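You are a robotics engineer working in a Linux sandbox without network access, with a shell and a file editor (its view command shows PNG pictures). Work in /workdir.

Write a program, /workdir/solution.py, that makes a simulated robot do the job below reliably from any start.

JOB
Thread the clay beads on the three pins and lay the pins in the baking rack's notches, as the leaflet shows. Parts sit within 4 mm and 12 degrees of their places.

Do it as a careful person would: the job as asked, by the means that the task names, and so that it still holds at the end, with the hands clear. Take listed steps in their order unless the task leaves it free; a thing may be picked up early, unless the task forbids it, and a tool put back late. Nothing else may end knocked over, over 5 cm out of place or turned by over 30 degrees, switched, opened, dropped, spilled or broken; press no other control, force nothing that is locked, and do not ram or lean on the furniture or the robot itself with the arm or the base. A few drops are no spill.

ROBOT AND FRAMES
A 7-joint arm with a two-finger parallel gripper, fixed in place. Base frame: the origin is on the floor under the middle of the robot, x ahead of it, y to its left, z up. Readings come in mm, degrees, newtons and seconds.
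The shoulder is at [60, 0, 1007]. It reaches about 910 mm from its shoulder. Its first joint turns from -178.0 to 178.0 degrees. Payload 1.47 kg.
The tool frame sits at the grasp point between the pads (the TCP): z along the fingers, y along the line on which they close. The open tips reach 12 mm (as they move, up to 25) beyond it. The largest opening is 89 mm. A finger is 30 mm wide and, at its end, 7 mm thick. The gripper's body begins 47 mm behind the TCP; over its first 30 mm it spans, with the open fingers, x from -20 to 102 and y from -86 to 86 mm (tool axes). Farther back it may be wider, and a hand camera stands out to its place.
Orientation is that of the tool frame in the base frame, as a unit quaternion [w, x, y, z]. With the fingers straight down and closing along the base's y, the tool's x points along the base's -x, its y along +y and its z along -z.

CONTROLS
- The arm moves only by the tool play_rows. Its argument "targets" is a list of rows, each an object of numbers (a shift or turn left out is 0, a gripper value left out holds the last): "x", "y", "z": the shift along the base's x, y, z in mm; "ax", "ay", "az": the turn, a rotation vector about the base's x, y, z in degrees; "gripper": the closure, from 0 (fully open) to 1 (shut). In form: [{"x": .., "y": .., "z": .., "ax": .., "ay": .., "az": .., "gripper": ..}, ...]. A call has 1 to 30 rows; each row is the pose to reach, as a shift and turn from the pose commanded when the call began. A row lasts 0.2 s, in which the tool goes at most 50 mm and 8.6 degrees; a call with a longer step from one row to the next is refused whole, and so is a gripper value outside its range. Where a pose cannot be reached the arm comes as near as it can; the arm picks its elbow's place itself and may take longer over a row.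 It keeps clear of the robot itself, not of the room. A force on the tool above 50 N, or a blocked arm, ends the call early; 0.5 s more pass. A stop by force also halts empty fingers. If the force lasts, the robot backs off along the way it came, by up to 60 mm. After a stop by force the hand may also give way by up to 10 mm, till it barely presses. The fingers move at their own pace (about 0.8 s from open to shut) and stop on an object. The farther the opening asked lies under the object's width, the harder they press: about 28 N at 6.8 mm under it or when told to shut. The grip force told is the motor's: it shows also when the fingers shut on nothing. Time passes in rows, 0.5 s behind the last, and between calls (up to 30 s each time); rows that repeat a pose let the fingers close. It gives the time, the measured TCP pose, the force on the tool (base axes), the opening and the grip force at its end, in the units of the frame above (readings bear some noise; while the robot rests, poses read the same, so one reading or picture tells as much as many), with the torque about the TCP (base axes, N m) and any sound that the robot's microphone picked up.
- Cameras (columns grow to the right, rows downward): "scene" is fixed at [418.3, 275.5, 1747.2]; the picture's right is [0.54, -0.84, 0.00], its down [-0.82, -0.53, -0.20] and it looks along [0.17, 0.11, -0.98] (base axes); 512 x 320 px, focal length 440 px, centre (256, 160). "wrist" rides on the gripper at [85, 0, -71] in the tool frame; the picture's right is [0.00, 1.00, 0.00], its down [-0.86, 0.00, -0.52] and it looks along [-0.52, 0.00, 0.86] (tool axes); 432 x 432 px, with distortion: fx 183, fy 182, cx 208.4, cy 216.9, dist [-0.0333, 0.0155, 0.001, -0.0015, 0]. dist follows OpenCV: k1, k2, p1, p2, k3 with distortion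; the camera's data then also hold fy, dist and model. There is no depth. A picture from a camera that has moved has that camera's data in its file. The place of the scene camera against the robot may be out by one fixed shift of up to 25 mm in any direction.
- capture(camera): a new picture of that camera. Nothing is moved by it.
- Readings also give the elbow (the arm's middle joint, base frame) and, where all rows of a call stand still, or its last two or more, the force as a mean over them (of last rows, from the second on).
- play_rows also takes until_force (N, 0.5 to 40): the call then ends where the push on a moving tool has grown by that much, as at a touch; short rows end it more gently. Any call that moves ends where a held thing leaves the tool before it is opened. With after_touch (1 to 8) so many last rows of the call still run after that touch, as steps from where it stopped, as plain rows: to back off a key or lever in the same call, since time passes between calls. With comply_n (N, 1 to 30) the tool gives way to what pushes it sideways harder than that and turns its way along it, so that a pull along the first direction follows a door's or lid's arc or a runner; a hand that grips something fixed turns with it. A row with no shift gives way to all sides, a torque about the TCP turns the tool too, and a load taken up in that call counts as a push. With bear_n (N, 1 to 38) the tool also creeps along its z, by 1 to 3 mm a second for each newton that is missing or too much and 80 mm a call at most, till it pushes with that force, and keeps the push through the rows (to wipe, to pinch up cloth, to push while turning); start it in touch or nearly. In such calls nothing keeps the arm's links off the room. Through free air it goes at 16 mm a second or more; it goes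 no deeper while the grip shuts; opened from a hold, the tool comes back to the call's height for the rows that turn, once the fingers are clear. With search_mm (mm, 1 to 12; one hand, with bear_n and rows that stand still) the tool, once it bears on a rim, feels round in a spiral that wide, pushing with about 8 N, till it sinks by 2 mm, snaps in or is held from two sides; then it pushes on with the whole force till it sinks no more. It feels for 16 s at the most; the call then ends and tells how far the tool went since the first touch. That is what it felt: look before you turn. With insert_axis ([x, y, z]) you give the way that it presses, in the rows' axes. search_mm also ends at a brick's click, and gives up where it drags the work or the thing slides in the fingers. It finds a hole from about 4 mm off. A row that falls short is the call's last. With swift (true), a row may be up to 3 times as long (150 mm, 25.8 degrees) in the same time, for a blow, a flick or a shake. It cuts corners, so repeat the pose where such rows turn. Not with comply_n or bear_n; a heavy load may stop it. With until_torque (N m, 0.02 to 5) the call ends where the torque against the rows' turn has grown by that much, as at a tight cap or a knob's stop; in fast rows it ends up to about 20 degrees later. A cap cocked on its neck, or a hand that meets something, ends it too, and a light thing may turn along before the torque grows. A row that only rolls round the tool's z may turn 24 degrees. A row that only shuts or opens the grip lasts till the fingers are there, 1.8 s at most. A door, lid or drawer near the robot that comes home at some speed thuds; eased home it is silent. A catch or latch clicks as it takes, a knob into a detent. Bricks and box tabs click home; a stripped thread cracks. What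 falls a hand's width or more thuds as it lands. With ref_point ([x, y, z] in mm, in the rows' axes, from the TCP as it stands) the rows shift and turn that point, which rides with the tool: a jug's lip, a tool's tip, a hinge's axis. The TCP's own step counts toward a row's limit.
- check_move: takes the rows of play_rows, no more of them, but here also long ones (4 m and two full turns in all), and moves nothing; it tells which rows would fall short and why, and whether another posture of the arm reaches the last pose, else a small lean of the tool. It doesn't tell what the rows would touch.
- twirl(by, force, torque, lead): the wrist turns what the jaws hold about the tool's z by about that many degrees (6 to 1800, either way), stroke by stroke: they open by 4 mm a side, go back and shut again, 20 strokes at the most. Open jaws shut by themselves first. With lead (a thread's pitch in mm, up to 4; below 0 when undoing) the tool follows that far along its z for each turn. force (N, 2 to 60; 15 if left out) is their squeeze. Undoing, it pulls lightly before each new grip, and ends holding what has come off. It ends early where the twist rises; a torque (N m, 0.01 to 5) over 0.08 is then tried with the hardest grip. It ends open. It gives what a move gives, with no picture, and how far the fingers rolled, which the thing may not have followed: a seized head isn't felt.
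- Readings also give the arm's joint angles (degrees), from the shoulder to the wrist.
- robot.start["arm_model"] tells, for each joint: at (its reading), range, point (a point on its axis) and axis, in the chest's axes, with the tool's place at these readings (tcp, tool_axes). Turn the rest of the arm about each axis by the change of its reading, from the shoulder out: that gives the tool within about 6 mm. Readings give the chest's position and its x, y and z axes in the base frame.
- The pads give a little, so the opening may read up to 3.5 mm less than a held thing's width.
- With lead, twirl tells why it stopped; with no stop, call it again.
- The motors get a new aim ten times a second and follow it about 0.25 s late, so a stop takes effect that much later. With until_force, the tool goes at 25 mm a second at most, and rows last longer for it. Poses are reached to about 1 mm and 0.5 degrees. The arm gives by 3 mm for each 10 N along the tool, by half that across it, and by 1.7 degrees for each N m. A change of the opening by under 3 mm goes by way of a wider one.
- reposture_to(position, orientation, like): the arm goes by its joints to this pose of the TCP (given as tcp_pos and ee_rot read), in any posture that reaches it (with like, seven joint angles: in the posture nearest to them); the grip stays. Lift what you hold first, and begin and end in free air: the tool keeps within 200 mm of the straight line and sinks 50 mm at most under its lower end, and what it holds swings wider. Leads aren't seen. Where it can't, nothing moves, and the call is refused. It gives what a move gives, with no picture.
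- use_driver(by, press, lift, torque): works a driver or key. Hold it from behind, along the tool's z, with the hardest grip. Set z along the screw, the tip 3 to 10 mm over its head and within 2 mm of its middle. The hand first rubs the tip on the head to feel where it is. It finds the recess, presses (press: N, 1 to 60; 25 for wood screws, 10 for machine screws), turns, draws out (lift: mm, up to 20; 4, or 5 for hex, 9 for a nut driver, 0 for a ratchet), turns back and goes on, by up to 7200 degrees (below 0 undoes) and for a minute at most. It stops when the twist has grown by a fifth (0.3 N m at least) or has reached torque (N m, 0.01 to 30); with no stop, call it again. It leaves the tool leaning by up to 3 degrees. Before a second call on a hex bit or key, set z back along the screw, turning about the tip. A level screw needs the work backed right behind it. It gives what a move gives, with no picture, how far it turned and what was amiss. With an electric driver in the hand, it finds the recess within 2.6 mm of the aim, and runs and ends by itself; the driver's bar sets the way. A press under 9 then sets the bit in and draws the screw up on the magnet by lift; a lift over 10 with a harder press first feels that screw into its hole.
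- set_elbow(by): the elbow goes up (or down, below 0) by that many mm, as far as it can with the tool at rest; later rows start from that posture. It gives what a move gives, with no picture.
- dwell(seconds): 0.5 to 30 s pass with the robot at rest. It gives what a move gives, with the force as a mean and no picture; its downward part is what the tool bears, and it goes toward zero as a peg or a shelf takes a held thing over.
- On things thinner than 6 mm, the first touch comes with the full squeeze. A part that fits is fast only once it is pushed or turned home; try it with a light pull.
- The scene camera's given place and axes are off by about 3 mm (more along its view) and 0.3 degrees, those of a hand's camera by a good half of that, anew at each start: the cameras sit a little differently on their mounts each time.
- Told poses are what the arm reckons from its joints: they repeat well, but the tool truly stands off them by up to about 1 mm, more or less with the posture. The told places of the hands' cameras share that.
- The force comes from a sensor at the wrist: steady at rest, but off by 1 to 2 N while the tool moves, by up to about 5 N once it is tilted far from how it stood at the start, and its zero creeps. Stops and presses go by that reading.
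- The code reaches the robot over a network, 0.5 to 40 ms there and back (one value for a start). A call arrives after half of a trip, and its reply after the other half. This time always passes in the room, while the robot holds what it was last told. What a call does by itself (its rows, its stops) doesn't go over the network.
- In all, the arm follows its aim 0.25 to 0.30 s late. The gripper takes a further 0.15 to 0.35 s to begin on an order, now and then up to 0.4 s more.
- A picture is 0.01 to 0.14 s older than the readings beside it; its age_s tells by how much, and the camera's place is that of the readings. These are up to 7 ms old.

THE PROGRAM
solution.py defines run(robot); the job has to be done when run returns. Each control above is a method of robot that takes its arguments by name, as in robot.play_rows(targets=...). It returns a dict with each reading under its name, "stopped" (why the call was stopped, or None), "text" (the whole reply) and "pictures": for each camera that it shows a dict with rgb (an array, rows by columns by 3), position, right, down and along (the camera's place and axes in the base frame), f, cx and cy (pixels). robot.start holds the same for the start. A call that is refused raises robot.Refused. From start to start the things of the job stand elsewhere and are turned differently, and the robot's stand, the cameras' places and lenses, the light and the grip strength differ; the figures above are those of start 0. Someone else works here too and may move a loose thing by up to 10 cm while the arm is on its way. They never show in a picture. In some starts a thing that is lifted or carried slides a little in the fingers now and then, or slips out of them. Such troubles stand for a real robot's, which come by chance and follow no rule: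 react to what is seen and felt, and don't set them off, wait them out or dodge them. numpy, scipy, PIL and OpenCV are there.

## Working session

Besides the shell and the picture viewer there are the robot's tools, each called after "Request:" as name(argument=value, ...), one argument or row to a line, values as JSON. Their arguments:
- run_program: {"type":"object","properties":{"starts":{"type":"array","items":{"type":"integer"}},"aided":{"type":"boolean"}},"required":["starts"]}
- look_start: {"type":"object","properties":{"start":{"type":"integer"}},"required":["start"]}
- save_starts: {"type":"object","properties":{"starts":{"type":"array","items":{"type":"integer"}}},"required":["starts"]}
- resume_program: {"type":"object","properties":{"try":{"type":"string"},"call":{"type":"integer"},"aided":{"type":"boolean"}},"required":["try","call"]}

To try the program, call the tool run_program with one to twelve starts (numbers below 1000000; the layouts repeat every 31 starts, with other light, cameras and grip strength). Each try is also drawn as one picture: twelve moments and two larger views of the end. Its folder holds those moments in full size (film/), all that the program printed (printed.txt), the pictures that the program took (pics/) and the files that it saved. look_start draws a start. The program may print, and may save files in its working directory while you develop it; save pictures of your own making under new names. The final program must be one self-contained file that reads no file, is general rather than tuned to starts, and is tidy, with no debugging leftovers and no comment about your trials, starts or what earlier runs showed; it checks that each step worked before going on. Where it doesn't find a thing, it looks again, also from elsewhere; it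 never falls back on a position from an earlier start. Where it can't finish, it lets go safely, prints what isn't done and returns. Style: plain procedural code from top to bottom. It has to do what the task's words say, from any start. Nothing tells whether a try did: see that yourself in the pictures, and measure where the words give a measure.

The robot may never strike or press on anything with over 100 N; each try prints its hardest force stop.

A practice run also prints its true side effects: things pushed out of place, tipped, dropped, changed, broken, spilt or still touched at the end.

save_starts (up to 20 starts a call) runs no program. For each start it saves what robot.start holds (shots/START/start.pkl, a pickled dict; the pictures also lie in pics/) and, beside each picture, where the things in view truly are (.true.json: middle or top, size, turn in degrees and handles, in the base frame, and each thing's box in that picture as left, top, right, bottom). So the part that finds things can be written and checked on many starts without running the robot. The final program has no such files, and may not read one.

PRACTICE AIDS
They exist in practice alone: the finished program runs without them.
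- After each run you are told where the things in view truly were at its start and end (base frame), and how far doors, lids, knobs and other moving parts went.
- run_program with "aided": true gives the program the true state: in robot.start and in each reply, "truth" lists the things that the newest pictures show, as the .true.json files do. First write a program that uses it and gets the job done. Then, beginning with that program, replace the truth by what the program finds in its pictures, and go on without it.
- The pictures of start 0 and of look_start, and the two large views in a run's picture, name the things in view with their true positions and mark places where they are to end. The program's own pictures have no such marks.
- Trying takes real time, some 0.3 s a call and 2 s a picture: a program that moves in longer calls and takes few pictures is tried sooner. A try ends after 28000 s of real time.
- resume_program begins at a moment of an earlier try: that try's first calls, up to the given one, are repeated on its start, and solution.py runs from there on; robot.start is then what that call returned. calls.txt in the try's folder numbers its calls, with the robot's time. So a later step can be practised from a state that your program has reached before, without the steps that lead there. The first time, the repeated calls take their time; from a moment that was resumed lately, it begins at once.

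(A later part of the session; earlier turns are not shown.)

```bash
cd /workdir && ls && wc -l src/*.py && cat dev/sum.sh && ls runs | tail -20
```

```text
dev
pics
runs
shots
solution.py
src
src_v0
start0
view
  143 src/a_head.py
  104 src/b_clear.py
  279 src/c_move.py
  220 src/d_see.py
  105 src/e_mat.py
  180 src/f_beads.py
  106 src/g_track.py
  192 src/h_beads.py
  213 src/i_pins.py
   41 src/z_dev.py
 1583 total
#!/bin/bash
# short story of runs: dev/sum.sh 017 [width]
for d in /workdir/runs/$1*; do echo "== $(basename $d) t=$(tail -1 $d/log.txt | cut -d' ' -f1) settle $(grep -c ' settle ' $d/log.txt) refused $(grep -c REFUSED $d/log.txt) noroute $(grep -c 'no route' $d/log.txt) shots $(grep -c ' shot ' $d/log.txt) slides $(grep -c SLIDE $d/log.txt)"; grep -E "MOVED|FOUND|NOT THR|EARLY|NO REACH|MISSED|SLIPPED|GONE|SEARCH|STAND|PUT DOWN|CRASH|SHORT.*\] [0-9.]+ $" $d/log.txt | cut -c1-${2:-170} | head -${3:-14}; done
011_start0
011_start19
011_start22
011_start29
011_start4
011_start6
012_start6
013_start12
013_start19
013_start22
013_start23
013_start29
013_start4
014_start4
015_start22
016_start0
016_start29
017_start0
017_start12
017_start29
```

```bash
cd /workdir && cat src/a_head.py src/b_clear.py src/c_move.py
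```

```text
"""Thread nine clay beads on three pins and lay the pins in the baking rack, as the leaflet shows.

Lengths are in mm, angles in degrees. A tool pose is [x, y, z, azimuth, lean, roll]: the fingers
lean from straight down toward the azimuth, the hand camera rides on the side that the azimuth
points to, and the roll turns all that about the azimuth's line. A thing on the table has a
place [x, y, yaw].
"""
import itertools

import cv2
import numpy as np
from scipy.spatial.transform import Rotation

UP = np.array([0.0, 0.0, 1.0])
TABLE = 740.0
SHOULDER = np.array([60.0, 0.0, 1007.0])
FULL_OPENING = 88.7
FINGER_TIP = 25.0
FINGER_HALF_WIDTH = 15.0
CAMERA_ON_TOOL = np.array([85.0, 0.0, -71.4])
CAMERA_AXES = np.array([[0.0, 1.0, 0.0], [-0.856, 0.0, -0.517], [-0.517, 0.0, 0.856]])
WIDE_BERTH = 22.0

# A finger as the hand camera sees it: its outline, and clean edges as (start, end, samples, way out).
FINGER_OUTLINE = [(15, 0, 0), (15, 6.5, 0), (13, 11, -15), (13, 11, -37), (17, 14, -43), (17, 14, -49),
                  (13, 27, -57), (13, 70, -68), (-15, 0, -70), (-15, 0, 0)]
FINGER_EDGES = [((15, 2, -2), (15, 5, -2), 10, (0, 0, 1.0)), ((10, 0.85, -2), (-12, 0.85, -2), 10, (0, -0.8, 0)),
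                ((-15, 0.85, -4), (-15, 0.85, -30), 10, (0, -0.8, 0)), ((13, 9.5, -18), (13, 9.5, -35), 10, (0, 0.6, 0))]

# The leaflet. The rack's x runs from the handles to the tips, its y from the FRONT label back.
LEAFLET = [(50.0, ("orange", "purple", "white")),
           (0.0, ("blue", "yellow", "green")),
           (-50.0, ("red", "white", "red"))]
BEAD_COLOURS = sorted({colour for _, colours in LEAFLET for colour in colours})
PIN_TIP_X = 55.0
HANDLE_XS = (-81.0, -46.0)
BEAD_XS = np.array([-19.5, 2.5, 24.5])

# The parts. Heights are over the table.
PIN_LENGTH = 136.0
WIRE_RADIUS = 1.75
STANDING_TIP = 146.0
STANDING_COLLAR = 59.0
LYING_AXIS = 34.0
HOLE_YS = (-50.0, 0.0, 50.0)
BEAD_LENGTH = 20.0
MAT_HALF = np.array([155.0, 250.0])
BLOCK_HALF = np.array([30.0, 75.0])
BLOCK_TOP = 28.0
RACK_HALF = np.array([50.0, 85.0])
LABEL_HALF = np.array([30.0, 5.5])
LABEL_Y = -76.0
RACK_FLOOR = 6.0
LEAFLET_HALF_WIDTH = 210.0
LEAFLET_LEAN = 30.0

# The grips. A pin is held by the end of its wire, at a point of the fingers' edge.
BEAD_OPENING = 38.0
PIN_OPENING = 20.0
RACK_OPENING = 30.0
PIN_HOLD = np.array([-FINGER_HALF_WIDTH, 0.0, 17.0])
PIN_COVER = 13.0
PIN_SHIFT = 1.0

# Colours as (hue, spread of the hue, saturation). White goes by its brightness.
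TINTS = {"red": (3, 13, 0.5), "orange": (25, 10, 0.6), "yellow": (45, 11, 0.55), "green": (118, 30, 0.33),
         "blue": (219, 20, 0.5), "purple": (266, 22, 0.38), "wood": (31, 14, 0.4)}

# What the program knows: the arm's state and the things on the table.
arm = {}
world = {}


class GiveUp(Exception):
    """The job cannot be finished."""


class Slipped(Exception):
    """The fingers have lost what they held."""


# ---------------------------------------------------------------- geometry

def wrap(angle):
    return (angle + 180.0) % 360.0 - 180.0


def heading(azimuth):
    return np.array([np.cos(np.radians(azimuth)), np.sin(np.radians(azimuth)), 0.0])


def azimuth_of(vector):
    return float(np.degrees(np.arctan2(vector[1], vector[0])))


def outward(point):
    """The azimuth from the shoulder to a point."""
    return azimuth_of(np.asarray(point)[:2] - SHOULDER[:2])


def axes_of(place):
    return np.column_stack([heading(place[2]), heading(place[2] + 90.0), UP])


def from_place(place, points):
    return np.asarray(points, float) @ axes_of(place).T + [place[0], place[1], TABLE]


def to_place(place, points):
    return (np.asarray(points, float) - [place[0], place[1], TABLE]) @ axes_of(place)


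def tool_axes(pose):
    turn = Rotation.from_euler("ZXY", [pose[3], pose[5], -pose[4]], degrees=True)
    return turn.as_matrix() * [1.0, -1.0, -1.0]


def tool_pose(point, on_tool, azimuth, lean, roll=0.0):
    """The pose that brings a point of the tool to a point of the room."""
    pose = np.array([0.0, 0.0, 0.0, azimuth, lean, roll])
    pose[:3] = point - tool_axes(pose) @ on_tool
    return pose


def shifted(pose, shift):
    return pose + np.r_[shift, 0.0, 0.0, 0.0]


def raised(pose, height):
    return shifted(pose, UP * height)


def steps_between(start, goal, step, turn):
    """Poses from start (left out) to goal, at most step and turn apart."""
    change = goal - start
    count = int(max(1, np.ceil(np.linalg.norm(change[:3]) / step),
                    np.ceil((np.linalg.norm(change[3:5]) + abs(change[5])) / turn)))
    return [start + change * (k + 1) / count for k in range(count)]


def steps_along(path, step, turn):
    return [pose for a, b in zip(path, path[1:]) for pose in steps_between(a, b, step, turn)]


# ---------------------------------------------------------------- room to move

def balls(start, end, radius, count):
    return [(*point, radius) for point in np.linspace(start, end, count)]


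def hand_balls(opening):
    """The fingers, the hand, its camera, the wrist and the load as balls in the tool frame."""
    half = opening / 2.0
    hand = []
    for side, x in itertools.product((-1, 1), (-11.5, -4.0, 4.0, 11.5)):
        hand += balls((x, side * (half + 3.5), 21.5), (x, side * (half + 5.0), 0.0), 4.0, 4)
    for side, x in itertools.product((-1, 1), (-8.0, 8.0)):
        hand += balls((x, side * (half + 8), -8), (x, side * (half + 12), -35), 10.0, 3)
        hand += balls((x, side * (half + 22), -45), (x, side * (52 + half / 2), -75), 11.0, 3)
    hand += balls((0, -38, -66), (0, 38, -66), 22.0, 5)
    hand += balls((0, -28, -95), (0, 28, -95), 30.0, 3)
    hand += balls((0, -18, -130), (0, 18, -130), 38.0, 2)
    hand += balls((-38, 0, -108), (-38, 0, -135), 23.0, 2)
    hand += balls((45, 0, -122), (75, 0, -98), 12.0, 3) + [(93.0, 0.0, -82.0, 24.0)]
    hand += balls((0, 0, -165), (0, 0, -250), 42.0, 3)
    hand += [(*(76.0 * heading(a) - 247.0 * UP), 46.0) for a in range(0, 360, 45)]
    return np.array(hand + arm["load"])


def box(place, low, high, tilt=0.0):
    """A box, given by two corners in a place's frame, tilted about that frame's y."""
    axes = axes_of(place) @ Rotation.from_euler("y", tilt, degrees=True).as_matrix()
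    low, high = np.array(low, float), np.array(high, float)
    return from_place(place, [0, 0, 0]) + axes @ (low + high) / 2.0, axes, (high - low) / 2.0


def room_boxes():
    """Boxes for the walls, the leaflet and the other kit on the table."""
    mat = world["mat"]
    return [box(mat, (-2000, -900, -800), (2000, -348, 2000)),
            box(mat, (370, -900, -800), (900, 2000, 2000)),
            box(world["leaflet"], (-3, -LEAFLET_HALF_WIDTH - 4, -20), (200, 900, 315), tilt=LEAFLET_LEAN),
            box(mat, (-150, 325, 0), (150, 800, 42))]


def rack_boxes(rack):
    boxes = [box(rack, (*-RACK_HALF, 0), (*RACK_HALF, RACK_FLOOR)), box(rack, (-40, -75, 0), (40, 75, 46))]
    return boxes + [box(rack, (-82, y - 6, 28), (57, y + 6, 40)) for y in world["laid"]]


def block_boxes(block, but=()):
    boxes = [box(block, (*-BLOCK_HALF, 0), (*BLOCK_HALF, BLOCK_TOP))]
    for y, beads in world["standing"].items():
        if y not in but:
            top = STANDING_COLLAR + BEAD_LENGTH * len(beads)
            boxes += [box(block, (-2, y - 2, 0), (2, y + 2, STANDING_TIP)), box(block, (-8, y - 8, 0), (8, y + 8, top))]
    return boxes


def obstacles(but=()):
    """Boxes round all that the hand must not touch, but for the things named."""
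    if "block" not in world or "rack" not in world:
        return room_boxes() + [box(world["mat"], (-400, -350, 0), (200, 350, STANDING_TIP))]
    boxes = room_boxes() + block_boxes(world["block"], but) + ([] if "rack" in but else rack_boxes(world["rack"]))
    for bead in world["beads"]:
        if not any(bead is other for other in but):
            boxes.append(box([*bead["centre"][:2], 0.0], (-9, -9, 0), (9, 9, BEAD_LENGTH)))
    return boxes


def gaps(positions, axes, shape, boxes):
    """For each place of the tool, the least gap between a shape of balls and the boxes or the table."""
    points = np.einsum("kij,bj->kbi", axes, shape[:, :3]) + positions[:, None]
    radii = shape[:, 3]
    gap = (points[..., 2] - TABLE - radii)[:, radii > 10.5].min(1)
    for middle, box_axes, half in boxes:
        outside = np.abs((points - middle) @ box_axes) - half
        distance = np.linalg.norm(np.maximum(outside, 0.0), axis=-1) + np.minimum(outside.max(-1), 0)
        gap = np.minimum(gap, (distance - radii).min(1))
    return gap


def clearance(poses, shape, boxes):
    axes = np.array([tool_axes(pose) for pose in poses])
    return gaps(np.array(poses)[:, :3], axes, shape, boxes).min()


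def spare_reach(pose):
    """How much farther the arm could stretch at this pose."""
    along = tool_axes(pose)[:, 2]
    back = pose[:3] - 247.0 * along - SHOULDER
    depth = back @ along
    return 649.0 - np.hypot(depth, np.linalg.norm(back - depth * along) - 76.0)


def roomy(options, room, wanted):
    """The options with the room wanted, in their order, then the tighter ones, the best first."""
    tight = []
    for option in options:
        gap = room(option)
        if gap >= wanted:
            yield option
        elif gap > 0.0:
            tight.append((gap, option))
    for _, option in sorted(tight, key=lambda entry: -entry[0]):
        yield option



# ---------------------------------------------------------------- the arm's joints

def forward(postures):
    """The tool's positions and axes for rows of joint angles."""
    model = arm["model"]
    count = len(postures)
    positions = np.tile(model["tcp"], (count, 1))
    turns = Rotation.from_matrix(np.tile(model["tool_axes"].T, (count, 1, 1)))
    for k in reversed(range(7)):
        change = np.outer(postures[:, k] - model["at"][k], model["axis"][k])
        turn = Rotation.from_rotvec(change, degrees=True)
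        positions = turn.apply(positions - model["point"][k]) + model["point"][k]
        turns = turn * turns
    return positions + arm["reading"]["chest position"], turns


def steady(joints):
    """The arm cannot hold still where both its shoulder and its wrist are straight."""
    return np.hypot(joints[1], joints[5]) > 14.0


def solve_posture(pose, joints):
    """Joint angles near these that reach a pose with the elbow up, and how awkward they are."""
    low, high = arm["model"]["range"].T + [[8.0], [-8.0]]
    wanted = Rotation.from_matrix(tool_axes(pose)).inv()
    for _ in range(40):
        postures = joints + np.vstack([np.zeros(7), 0.01 * np.eye(7)])
        positions, turns = forward(postures)
        errors = np.hstack([positions - pose[:3], 5.0 * (turns * wanted).as_rotvec(degrees=True),
                            postures * [0.002, 0.0, 0.02, 0.0, 0.002, 0.0, 0.002],
                            0.3 * (postures - np.clip(postures, low, high))])
        slope = (errors[1:] - errors[0]).T / 0.01
        step = np.linalg.solve(slope.T @ slope + 1e-4 * np.eye(7), -slope.T @ errors[0])
        if np.abs(step).max() < 0.1:
            break
        joints = joints + step * min(1.0, 20.0 / np.abs(step).max())
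    reached = np.linalg.norm(errors[0, :6]) < 1.0 and np.abs(errors[0, 13:]).max() < 0.9
    return joints, np.linalg.norm(errors[0, 6:]) if reached and steady(joints) and abs(joints[2]) < 60.0 else np.inf


def posture_for(pose, near):
    """The handiest posture for a pose, for an arm that comes from the posture near, or None."""
    out = outward(pose)
    roll = wrap(out - pose[3])
    seeds = [near] + [np.array([out, 20.0, 0.0, 110.0, twist, bend, np.clip(last, -160.0, 160.0)])
                      for twist, bend, last in ((0.0, 40.0, roll), (0.0, -30.0, roll),
                                                (-70.0 * np.sign(roll), 40.0, roll * 2.0),
                                                (0.0, 40.0, roll - 360.0 * np.sign(roll)))]
    solved = [solve_posture(pose, seed) for seed in seeds]
    costs = [awkward + 0.001 * np.abs(joints - near).max() for joints, awkward in solved]
    return solved[np.argmin(costs)][0] if np.isfinite(min(costs)) else None


def swept(start, goal):
    """The tool's positions and axes while the joints go evenly from one posture to another."""
    positions, turns = forward(np.linspace(start, goal, 3 + int(np.abs(goal - start).sum() / 6.0)))
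    return positions, turns.as_matrix()


# ---------------------------------------------------------------- moving

def measured():
    """The tool's position and axes as last read."""
    w, x, y, z = arm["reading"]["ee_rot"]
    return np.array(arm["reading"]["tcp_pos"]), Rotation.from_quat([x, y, z, w]).as_matrix()


def pose_of(position, axes, near_azimuth):
    azimuth, roll, lean = Rotation.from_matrix(axes * [1.0, -1.0, -1.0]).as_euler("ZXY", degrees=True)
    return np.r_[position, near_azimuth + wrap(azimuth - near_azimuth), -lean, roll]


def measured_pose(near_azimuth):
    return pose_of(*measured(), near_azimuth)


def joint_angles():
    return np.array(arm["reading"]["joint angles"])


def arrived(robot, pose):
    """After a call that was to end at a pose: let the arm settle, and tell whether it is there."""
    stopped = arm["reading"]["stopped"]
    if not stopped and np.linalg.norm(measured()[0] - pose[:3]) > 1.5:
        log("settle", measured_pose(pose[3]) - pose)  # DEV
        arm["reading"] = robot.dwell(seconds=1.0)
    miss = measured_pose(pose[3]) - pose
    there = not stopped and np.linalg.norm(miss[:3]) < 5.0 and np.abs(miss[3:]).max() < 3.0
    arm["pose"] = pose + (0.25 if there else 1.0) * miss
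    log("at" if there else "SHORT", pose, miss, np.round(arm["reading"]["joint angles"]), arm["reading"]["contact_force"], arm["reading"]["width"], str(stopped or "")[:60])  # DEV
    if arm["reading"]["width"] < 0.5 * arm["held"]:
        arm.update(held=0.0, load=[])
        raise Slipped()
    return there


def rows_for(poses):
    """Rows that take the tool from the commanded pose through these poses."""
    start = arm["pose"]
    rows = []
    for pose in poses:
        turn = Rotation.from_matrix(tool_axes(pose) @ tool_axes(start).T).as_rotvec(degrees=True)
        rows.append(dict(zip(("x", "y", "z", "ax", "ay", "az"),
                             map(float, np.r_[pose[:3] - start[:3], turn]))))
    return rows


def move(robot, path, step=25.0, touch=None):
    """Go in straight lines through the poses of a path. Tells whether the tool got to the end."""
    poses = steps_along([arm["pose"], *path], step, 6.0)
    guard = {} if touch is None else {"until_force": touch}
    for first in range(0, len(poses), 30):
        part = poses[first:first + 30]
        arm["reading"] = robot.play_rows(targets=rows_for(part), **guard)
        if not arrived(robot, part[-1]):
            return False
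    return True


def set_opening(robot, opening):
    """Move the fingers, and tell the opening at which they came to rest."""
    arm.update(held=0.0, load=[])
    closure = float(np.clip(1.0 - opening / FULL_OPENING, 0.0, 1.0))
    arm["reading"] = robot.play_rows(targets=[{"gripper": closure}])
    log("grip", opening, arm["reading"]["width"], arm["reading"]["gripper_force"], arm["reading"]["contact_force"])  # DEV
    return arm["reading"]["width"]


def grip(robot, least, most):
    """Shut the fingers, and tell whether they hold a thing of such a width."""
    width = set_opening(robot, 0.0)
    arm["held"] = width if least < width < most else 0.0
    return arm["held"] > 0.0


def unwound(pose):
    """The same pose, with its azimuth within half a turn of outward."""
    return np.r_[pose[:3], outward(pose) + wrap(pose[3] - outward(pose)), pose[4:]]


def over(pose, height):
    """A pose at least that high over the table, drawn in toward the shoulder if the reach asks for it."""
    via = raised(pose, max(0.0, TABLE + height - pose[2]))
    while spare_reach(via) < 30.0 and np.linalg.norm(via[:2] - SHOULDER[:2]) > 350.0:
        via = shifted(via, -10.0 * heading(outward(via)))
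    return via


def plans(start, joints, goal, last):
    """Lists of stops (pose, posture) from a start to a goal: the direct way, then ever higher ones."""
    yield [(start, joints), (goal, last)]
    for height in (120.0, 180.0, 240.0, 300.0, 360.0):
        ups, downs = [], []
        for vias, pose, near in ((ups, start, joints), (downs, goal, last)):
            via = over(pose, height)
            posture, awkward = solve_posture(via, near)
            if np.isfinite(awkward) and via[2] > pose[2] + 10.0:
                vias.append((via, posture))
        for vias in (downs, ups, ups + downs):
            if vias:
                yield [(start, joints), *vias, (goal, last)]


def leg_room(posture, next_posture, shape, boxes):
    """The room to spare between two postures. Close to either, the room that the hand has there is enough."""
    positions, axes = swept(posture, next_posture)
    line = np.linspace(positions[0], positions[-1], 30)
    if (np.linalg.norm(positions[:, None] - line, axis=-1).min(1).max() > 190.0
            or positions[:, 2].min() < line[:, 2].min() - 45.0):
        return -np.inf
    gap = np.minimum(gaps(positions, axes, shape, boxes), positions[:, 2] - FINGER_TIP - TABLE)
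    needed = np.full(len(gap), WIDE_BERTH)
    for end in (0, -1):
        away = np.linalg.norm(positions - positions[end], axis=1)
        needed = np.minimum(needed, gap[end] - 3.0 + 0.1 * away)
    return (gap - needed).min()


def routes(start, joints, goal, shape, boxes):
    """The clear ways from a start to a goal, each as a list of stops."""
    def room(stops):
        vias = [clearance([pose], shape, boxes) - WIDE_BERTH for pose, _ in stops[1:-1]]
        return 8.0 + min(vias + [leg_room(a[1], b[1], shape, boxes) for a, b in zip(stops, stops[1:])])

    last = posture_for(goal, joints)
    return roomy([] if last is None else plans(unwound(start), joints, unwound(goal), last), room, 8.0)


def go_by_joints(robot, pose, posture, halvings=2):
    """Go evenly to a posture. A way that is refused as a whole is taken in halves."""
    x, y, z, w = Rotation.from_matrix(tool_axes(pose)).as_quat()
    log("leg", np.round(posture))  # DEV
    try:
        arm["reading"] = robot.reposture_to(position=pose[:3].tolist(), like=posture.tolist(),
                                            orientation=[float(v) for v in (w, x, y, z)])
    except robot.Refused as refusal:
        log("REFUSED", pose, str(refusal)[:160])  # DEV
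        middle = max((joint_angles() + share * (posture - joint_angles()) for share in (0.5, 0.35, 0.65)), key=steady)
        positions, turns = forward(middle[None])
        halfway = pose_of(positions[0], turns.as_matrix()[0], pose[3])
        return (halvings > 0 and go_by_joints(robot, halfway, middle, halvings - 1)
                and go_by_joints(robot, pose, posture, halvings - 1))
    return arrived(robot, pose)


def travel(robot, goal, then=()):
    """Take the hand to a pose from which it can go on through the poses in then. Tells whether it is there."""
    shape = hand_balls(arm["reading"]["width"])
    for attempt in range(3):
        ways = routes(arm["pose"], joint_angles(), goal, shape, obstacles())
        stops = next(itertools.islice(ways, attempt, None), None)
        if stops is None or any(np.isinf(solve_posture(pose, stops[-1][1])[1]) for pose in then):
            log("no route", goal, stops is None)  # DEV
            return False
        if all(go_by_joints(robot, pose, posture) for pose, posture in stops[1:]):
            arm["pose"][3] = goal[3] + wrap(arm["pose"][3] - goal[3])
            return True
        if arm["reading"]["stopped"]:
            return False
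    return False


def room_on(way, shape, boxes):
    """The least room and reach that the hand has on a way through poses."""
    spare = min(spare_reach(pose) for pose in way) - 5.0
    return spare if spare < 0.0 else min(spare, clearance([way[0], *steps_along(way, 15.0, 10.0)], shape, boxes))


def reach(robot, poses, way_to, wanted, but=(), opening=None):
    """Choose among poses, and go to where the way to the chosen one begins. Gives that pose, or None.

    The first pose is taken whose way has the room wanted from all but the things named.
    """
    shape, boxes = hand_balls(opening or arm["reading"]["width"]), obstacles(but)
    for pose in itertools.islice(roomy(poses, lambda pose: room_on(way_to(pose), shape, boxes), wanted), 16):
        first, *then = way_to(pose)
        if travel(robot, first, then):
            log("reached", pose, room_on(way_to(pose), shape, boxes))  # DEV
            return pose
    log("NO REACH")  # DEV
    return None


def rest_pose():
    """A pose in free air from which the hand camera sees the whole mat and the leaflet's foot."""
    azimuth = outward(world["mat"])
    return np.r_[SHOULDER[:2] + 470.0 * heading(azimuth)[:2], TABLE + 320.0, azimuth, 30.0, 0.0]


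def read_start(robot):
    arm.update(reading=robot.start, held=0.0, load=[])
    arm["pose"] = measured_pose(180.0)
    arm["camera shift"] = np.zeros(3)
    arm["model"] = {key: np.array(robot.start["arm_model"][key], float)
                    for key in ("at", "range", "point", "axis", "tcp", "tool_axes")}


def leave_start(robot):
    """Go to the rest pose: first clear of the wall, then unwinding the wrist and raising the elbow."""
    rest = rest_pose()
    move(robot, [np.r_[rest[:3], arm["pose"][3:]]], step=40.0)
    unwinding = arm["pose"][3] + arm["reading"]["joint angles"][6]
    move(robot, [np.r_[rest[:3], unwinding + wrap(rest[3] - unwinding), 0.0, 0.0]])
    arm["reading"] = robot.set_elbow(by=300.0)
    arrived(robot, arm["pose"])
    if not travel(robot, rest):
        raise GiveUp("the arm finds no way to the mat")


def go_to_look(robot, point, distance, turn=0.0):
    """Bring the camera about that far over a point, with the point clear of the fingers in its picture."""
    sight = np.array([-0.19, 0.0, 0.98])
    options = sorted(itertools.product(range(-120, 121, 20), (0, 10, 20, 30, -10), (0, 30, 60, 100)),
                     key=lambda o: abs(o[0] - turn) / 3.0 + abs(o[1]) * 1.5 + o[2] * 0.7)
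    poses = (tool_pose(point, CAMERA_ON_TOOL + sight * (distance + more), outward(point) + aside, 11.0 + slant)
             for aside, slant, more in options)
    return reach(robot, poses, lambda pose: [pose], 20.0) is not None
```

```bash
cd /workdir && cat src/d_see.py src/e_mat.py
```

```text
# ---------------------------------------------------------------- pictures

def project(view, points):
    """The columns and rows at which a view shows points."""
    offsets = np.asarray(points, float) - view["position"]
    depth = np.maximum(offsets @ view["along"], 1e-3)
    x = np.clip(offsets @ view["right"] / depth, -2.0, 2.0)
    y = np.clip(offsets @ view["down"] / depth, -2.0, 2.0)
    k1, k2, p1, p2, k3 = view["dist"]
    r2 = x * x + y * y
    radial = 1.0 + r2 * (k1 + r2 * (k2 + r2 * k3))
    columns = view["cx"] + view["f"] * (x * radial + 2.0 * p1 * x * y + p2 * (r2 + 2.0 * x * x))
    rows = view["cy"] + view["fy"] * (y * radial + 2.0 * p2 * x * y + p1 * (r2 + 2.0 * y * y))
    return np.stack([columns, rows], axis=-1)


def sample(image, pixels):
    """An image's values at columns and rows: NaN outside it and where the hand is in the way."""
    flat = pixels.reshape(-1, 2).astype(np.float32)
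    padded = np.vstack([flat, np.zeros((-len(flat) % 512, 2), np.float32)]).reshape(-1, 512, 2)
    values = cv2.remap(image, padded, None, cv2.INTER_LINEAR, borderValue=(np.nan,) * 3)
    return values.reshape(-1, *image.shape[2:])[:len(flat)].reshape(pixels.shape[:-1] + image.shape[2:])


def view_of(picture):
    """A camera's data with its picture, as floats."""
    view = {key: np.array(picture[key], float) for key in ("position", "right", "down", "along", "f", "cx", "cy")}
    view["fy"] = picture.get("fy") or picture["f"]
    view["dist"] = (0.0,) * 5 if picture.get("dist") is None else picture["dist"]
    view["rgb"] = np.asarray(picture["rgb"], np.float32) + 3.0
    return view


def grid(low, high, step):
    """Points that fill a box, given by its corners, as an array with the coordinates last."""
    lines = [np.arange(a, b + 1e-6, s) for a, b, s in zip(low, high, np.broadcast_to(step, len(low)))]
    return np.stack(np.meshgrid(*lines, indexing="ij"), axis=-1)


def climb(score, start, steps, finest):
    """Climb a score from a start, in ever finer steps. Gives the top and its score."""
    best, steps = np.array(start, float), np.array(steps, float)
    around = grid([-1] * len(best), [1] * len(best), 1).reshape(-1, len(best))
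    for _ in range(60):
        trials = best + around * steps
        scores = score(trials)
        if scores.max() > scores[len(around) // 2]:
            best = trials[scores.argmax()]
        elif steps[0] > finest:
            steps = steps / 2.0
        else:
            break
    return best, scores.max()


def middle_of_top(points, scores, radius):
    """The weighted middle of the points round the one that scores best."""
    near = np.linalg.norm(points - points[scores.argmax()], axis=1) < radius
    floor = 0.75 * scores.max() + 0.25 * max(np.median(scores), min(scores.max(), 0.0))
    weights = np.maximum(scores[near] - floor, 0.0) + 1e-9
    return weights @ points[near] / weights.sum()


def placed(places, points):
    """Points of a thing in the base frame, for each of several places."""
    turn = np.radians(places[:, 2, None])
    x, y, z = np.asarray(points, float).T
    return np.stack([places[:, 0, None] + np.cos(turn) * x - np.sin(turn) * y,
                     places[:, 1, None] + np.sin(turn) * x + np.cos(turn) * y,
                     np.broadcast_to(TABLE + z, (len(places), len(z)))], axis=-1)


def tinted(view, colour):
    """How much each pixel of a view has of a colour: 0 to 1, or for white a measure of its brightness."""
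    if colour == "white":
        return np.log(view["rgb"].min(-1)) / 0.35
    hue, spread, saturation = TINTS[colour]
    hsv = view["hsv"]
    share = np.minimum(hsv[..., 1] / saturation, 1.0) * np.exp(-(wrap(hsv[..., 0] - hue) / spread) ** 2)
    return np.where(np.isnan(view["rgb"][..., 0]), np.float32(np.nan), share)


def softened(rgb, blur):
    """A picture for judging contrasts: smoothed, with its dark parts lifted, and 1 at its middle brightness."""
    return cv2.GaussianBlur(np.sqrt(rgb / np.nanmedian(rgb[::8, ::8])), (0, 0), blur)


def hidden(view, points, boxes):
    """Which points lie behind or in one of these boxes, seen from a view."""
    behind = np.zeros(points.shape[:-1], bool)
    for middle, axes, half in boxes:
        start = (view["position"] - middle) @ axes
        sight = (points - view["position"]) @ axes + 1e-9
        cuts = np.stack([(-half - start) / sight, (half - start) / sight])
        enters, leaves = cuts.min(0).max(-1), cuts.max(0).min(-1)
        behind |= (enters < leaves) & (enters < 0.995) & (leaves > 0.0)
    return behind


def best_rectangles(plan, points, half, band, count=1):
    """The places and scores of rectangles that best hold a plan's high values, with low ones round them."""
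    step = points[1, 0, 0] - points[0, 0, 0]
    reach = step * np.ceil(np.hypot(*(half + band)) / step)
    offsets = grid((-reach, -reach, 0), (reach, reach, 0), step)[:, :, 0]
    yaws, scores = np.arange(-90.0, 90.0, 4.0), []
    for yaw in yaws:
        outside = (np.abs(offsets @ axes_of([0, 0, yaw]))[..., :2] - half).max(-1)
        inner, outer = outside < 0.0, (outside >= 0.0) & (outside < band)
        kernel = (inner / inner.sum() - outer / outer.sum()).astype(np.float32)
        scores.append(cv2.filter2D(plan.astype(np.float32), -1, kernel, borderType=cv2.BORDER_CONSTANT))
    turns, scores, found = np.argmax(scores, axis=0), np.max(scores, axis=0), []
    for _ in range(count):
        top = np.unravel_index(scores.argmax(), scores.shape)
        found.append((np.r_[points[top][:2], yaws[turns[top]]], float(scores[top])))
        scores[np.linalg.norm(points - points[top], axis=-1) < half.max()] = -np.inf
    return found


def pieces(corners, longest):
    """A line through corners, cut into pieces: an array of their two ends."""
    corners = np.array(corners, float)
    cuts = [np.linspace(a, b, 1 + int(np.ceil(np.linalg.norm(b - a) / longest))) for a, b in zip(corners, corners[1:])]
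    return np.vstack([np.stack([cut[:-1], cut[1:]], axis=1) for cut in cuts])


def rim(half, height, longest, middle=(0.0, 0.0)):
    """The pieces of a level rectangle."""
    signs = ((-1, -1), (1, -1), (1, 1), (-1, 1), (-1, -1))
    return pieces([(*(middle + np.multiply(half, sign)), height) for sign in signs], longest)


def edge_score(views, place, edges, width, boxes=()):
    """A score for places near this one: the mean contrast across a thing's edges, so many pixels to each side."""
    shares = np.linspace(0.12, 0.88, 5)[:, None]
    points = edges[:, None, 0] * (1.0 - shares) + edges[:, None, 1] * shares
    probes = []
    for view in views:
        pixels = project(view, from_place(place, points))
        run = pixels[:, -1] - pixels[:, 0]
        length = np.linalg.norm(run, axis=1)
        image = softened(view["rgb"], 0.5 * width)
        clear = np.isfinite(sample(image, pixels)).all((1, 2)) & (length > 3.0)
        clear &= ~hidden(view, from_place(place, points), boxes).any(1)
        if clear.any():
            across = (run[:, ::-1] * [-1, 1])[clear] / length[clear, None]
            probes.append((view, image, points[clear], width * across[:, None]))

    def score(places):
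        contrasts = [np.zeros((len(places), 0))]
        for view, image, shown, across in probes:
            pixels = project(view, placed(places, shown.reshape(-1, 3))).reshape(len(places), -1, 5, 2)
            steps = np.nan_to_num(sample(image, pixels + across) - sample(image, pixels - across)).mean(2)
            contrasts.append(np.tanh(np.linalg.norm(steps, axis=-1) / 0.4))
        contrasts = np.hstack(contrasts)
        return contrasts.sum(1) / max(contrasts.shape[1], 0.3 * len(edges))

    return score


def fit_edges(views, place, edges, boxes_at, widths):
    """Fit a thing's edges, ever finer. Gives its place and how much that stands out from places beside it."""
    for width in widths:
        score = edge_score(views, place, edges, width, boxes_at(place))
        trials = place + grid((-4, -4, -1), (4, 4, 1), 1).reshape(-1, 3) * [width, width, 0.7 * width]
        place, top = climb(score, trials[score(trials).argmax()], np.array([0.5, 0.5, 0.4]) * width, 0.12 * width)
    beside = place + 5.0 * np.array([heading(place[2] + turn) for turn in (45, 135, 225, 315)])
    return place, top - score(beside).mean()


def on_finger(points, opening, side):
    """Points that are given from the middle of a finger's inner tip edge, in the tool frame."""
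    tip = np.interp(opening, (20.0, 38.0, 65.0, FULL_OPENING), (24.7, 23.8, 19.5, 12.0))
    return (np.asarray(points, float) + [0.0, opening / 2.0, tip]) * [1.0, side, 1.0]


def hand_view(picture, opening):
    """A view of the hand camera: its colours balanced on the hand's grey body, and the hand blanked."""
    view = view_of(picture)
    view["tool axes"] = axes = np.column_stack([view["right"], view["down"], view["along"]]) @ CAMERA_AXES
    view["tool"] = position = view["position"] - axes @ CAMERA_ON_TOOL
    view["position"] = view["position"] + axes @ arm["camera shift"]
    body = np.median(view["rgb"][-45:-5, 130:-130], axis=(0, 1))
    view["whole"] = view["rgb"] * (body.mean() / body).astype(np.float32)
    view["hsv"] = cv2.cvtColor(cv2.GaussianBlur(view["whole"], (0, 0), 0.6), cv2.COLOR_RGB2HSV)
    hand = np.zeros(view["rgb"].shape[:2], np.uint8)
    for side in (-1, 1):
        outline = project(view, on_finger(FINGER_OUTLINE, opening, side) @ axes.T + position)
        cv2.fillPoly(hand, [np.round(outline).astype(np.int32)], 1)
    hand[int(project(view, position + axes @ [20.0, 0.0, -39.0])[1]):] = 1
    hand = cv2.dilate(hand, np.ones((7, 7), np.uint8))
    view["rgb"] = np.where(hand[..., None] > 0, np.float32(np.nan), view["whole"])
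    return view


def look(robot):
    """A new view of the hand camera, taken once the arm has come to rest."""
    arm["reading"] = robot.dwell(seconds=0.5)
    reply = robot.capture(camera="wrist")
    keep_shot(reply)  # DEV
    return hand_view(reply["pictures"]["wrist"], arm["reading"]["width"])


def camera_shift(views):
    """How far the hand camera sits off its told place, from the open fingers' outline in these views."""
    view = views[-1]
    image = np.max([other["whole"].mean(-1) for other in views], axis=0)
    image = cv2.GaussianBlur(np.minimum(image, 0.8 * np.median(image)), (0, 0), 0.8)
    edges = [(np.linspace(start, end, count), out) for start, end, count, out in FINGER_EDGES]
    inside, outside = (np.vstack([on_finger(points + way * np.array(out), FULL_OPENING, side)
                                  for points, out in edges for side in (-1, 1)]) for way in (-1, 1))

    def score(shifts):
        inner, outer = (sample(image, project(view, (points - shifts[:, None]) @ view["tool axes"].T + view["tool"]))
                        for points in (inside, outside))
        return (outer - inner).sum(1)

    trials = grid((-5, -5, -5), (5, 5, 5), 1.0).reshape(-1, 3)
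    return climb(score, trials[score(trials).argmax()], (0.5, 0.5, 0.5), 0.05)[0]


# ---------------------------------------------------------------- finding the mat, the leaflet, the block and the rack

def rough_mat(views):
    """The place of the dark, bluish mat, or None."""
    points = grid((-100, -1000, TABLE), (1100, 1000, TABLE), 8.0)[:, :, 0]
    votes = np.zeros(points.shape[:2])
    for view in views:
        colours = np.log(sample(cv2.blur(view["rgb"], (3, 3)), project(view, points)))
        colours -= np.nanmedian(colours, axis=(0, 1))
        bluer = colours[..., 2] - colours[..., 0]
        votes += np.where((bluer > 0.1) & (colours[..., 1] < -0.2), 2.0, -1.0 * np.isfinite(bluer))
    place, score = best_rectangles(np.sign(votes), points, MAT_HALF, 40.0)[0]
    place[2] = outward(place) + wrap(2.0 * (place[2] - outward(place))) / 2.0
    log("rough mat", place, score)  # DEV
    return place if score > 0.5 else None


def fit_outline(views, place, points, darker, spans):
    """Fit an outline whose points have a darker side, within ever smaller spans. Gives its place and contrast."""
    images = [np.log(view["rgb"][..., 0]) for view in views]
    for span in spans:
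        offsets = grid((-1, -1, -1), (1, 1, 1), (0.1, 0.1, 0.5)).reshape(-1, 3)
        trials = place + offsets * [span, span, min(span / 10.0, 3.0)]
        bright, dark = (placed(trials, points + way * max(span / 8.0, 2.5) * darker) for way in (-1, 1))
        steps = [sample(image, project(view, bright)) - sample(image, project(view, dark))
                 for view, image in zip(views, images)]
        contrasts = np.nansum(np.clip(steps, -0.1, 0.6), axis=(0, 2)) / len(points)
        place = trials[contrasts.argmax()]
    return place, contrasts.max()


def fit_mat(views, place):
    """The mat's place, from its near edge and its sides."""
    x, y = MAT_HALF
    points = np.vstack([np.linspace((-x, -y, 0), (-x, y, 0), 30), np.linspace((-x, -y, 0), (x, -y, 0), 30),
                        np.linspace((-x, y, 0), (x / 2.0, y, 0), 30)])
    darker = np.repeat([(1, 0, 0), (0, 1, 0), (0, -1, 0)], 30, axis=0)
    return fit_outline(views, place, points, darker, (50.0, 10.0))[0]


def fit_leaflet(views):
    """The place of the middle of the white leaflet's foot. Unseen, it is given plenty of room."""
    y, rise = LEAFLET_HALF_WIDTH, np.array([np.sin(np.radians(LEAFLET_LEAN)), 0.0, np.cos(np.radians(LEAFLET_LEAN))])
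    side = np.outer(np.linspace(5.0, 130.0, 20), rise)
    points = np.vstack([np.linspace((0, -y, 0), (0, y, 0), 30), side + (0, -y, 0), side + (0, y, 0)])
    darker = np.repeat([-rise, (0, -1, 0), (0, 1, 0)], (30, 20, 20), axis=0)
    guess, nearest = (np.r_[from_place(world["mat"], spot)[:2], world["mat"][2]] for spot in ([130, 20, 0], [70, -40, 0]))
    place, contrast = fit_outline(views, guess, points, darker, (100.0, 30.0, 10.0)) if views else (None, 0.0)
    log("leaflet", place, float(contrast))  # DEV
    return place if contrast > 0.15 else nearest


def table_points(height, step):
    """A grid over the part of the table where the job's things may be."""
    corners = from_place(world["mat"], grid((-425, -350, height), (370, 325, height), (795, 675, 1)).reshape(-1, 3))
    points = grid(corners.min(0), corners.max(0), step)[:, :, 0]
    return points, (np.abs(to_place(world["mat"], points)[..., :2] - [-27.0, -12.0]) < [398.0, 338.0]).all(-1)


def plan_of(views, colour, height, step):
    """A map of a colour at a height over the table, and its points."""
    points, inside = table_points(height, step)
    shares = np.array([np.where(hidden(view, points, room_boxes()[2:3]), np.nan,
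                                sample(tinted(view, colour), project(view, points))) for view in views])
    return np.nansum(shares, axis=0) / np.maximum(np.isfinite(shares).sum(0), 1) * inside, points


def fit_block(views, place):
    edges = np.vstack([rim(BLOCK_HALF, BLOCK_TOP, 20.0), rim(BLOCK_HALF, 0.0, 50.0)])
    return fit_edges(views, place, edges, block_boxes, (2.0, 1.2))


def rough_block(views):
    """The place of the wooden block, up to half a turn, or None."""
    plan, points = plan_of(views, "wood", BLOCK_TOP - 6.0, 4.0)
    place, score = best_rectangles(plan, points, BLOCK_HALF, 12.0)[0]
    log("rough block", place, score)  # DEV
    return fit_block(views, place)[0] if score > 0.35 else None


def rack_walls(rack):
    walls = [box(rack, (x - 1.2, -75, 0), (x + 1.2, 75, 45)) for x in (-38.5, 38.5)]
    return walls + [box(rack, (-82, y - 10, 24), (36, y + 10, 42)) for y in world["laid"]]


def fit_rack(views, place):
    edges = [rim(RACK_HALF, RACK_FLOOR, 22.0), rim(LABEL_HALF, RACK_FLOOR, 15.0, (0.0, LABEL_Y))]
    for x in (-40.0, -37.0, 37.0, 40.0):
        edges += [pieces([(x, a, 46), (x, b, 46)], 18.0) for a, b in ((-75, -57.5), (-42.5, -7.5), (7.5, 42.5), (57.5, 75))]
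        edges += [pieces([(x, -75, 46), (x, -75, RACK_FLOOR), (x, 75, RACK_FLOOR), (x, 75, 46)], 50.0)]
    return fit_edges(views, place, np.vstack(edges), rack_walls, (2.0, 1.0))


def rough_rack(views):
    """The place of the rack, which its red label gives away, or None."""
    plan, points = plan_of(views, "red", RACK_FLOOR, 2.5)
    fits = []
    for label, score in best_rectangles(plan, points, LABEL_HALF, 7.0, count=3):
        for yaw in (label[2], label[2] + 180.0) if score > 0.12 else ():
            fits.append(fit_rack(views, np.r_[label[:2] - LABEL_Y * heading(yaw + 90.0)[:2], yaw]))
            log("rough rack", score, *fits[-1])  # DEV
    place, quality = max(fits, key=lambda fit: fit[1], default=(None, 0.0))
    return place if quality > 0.1 else None
```

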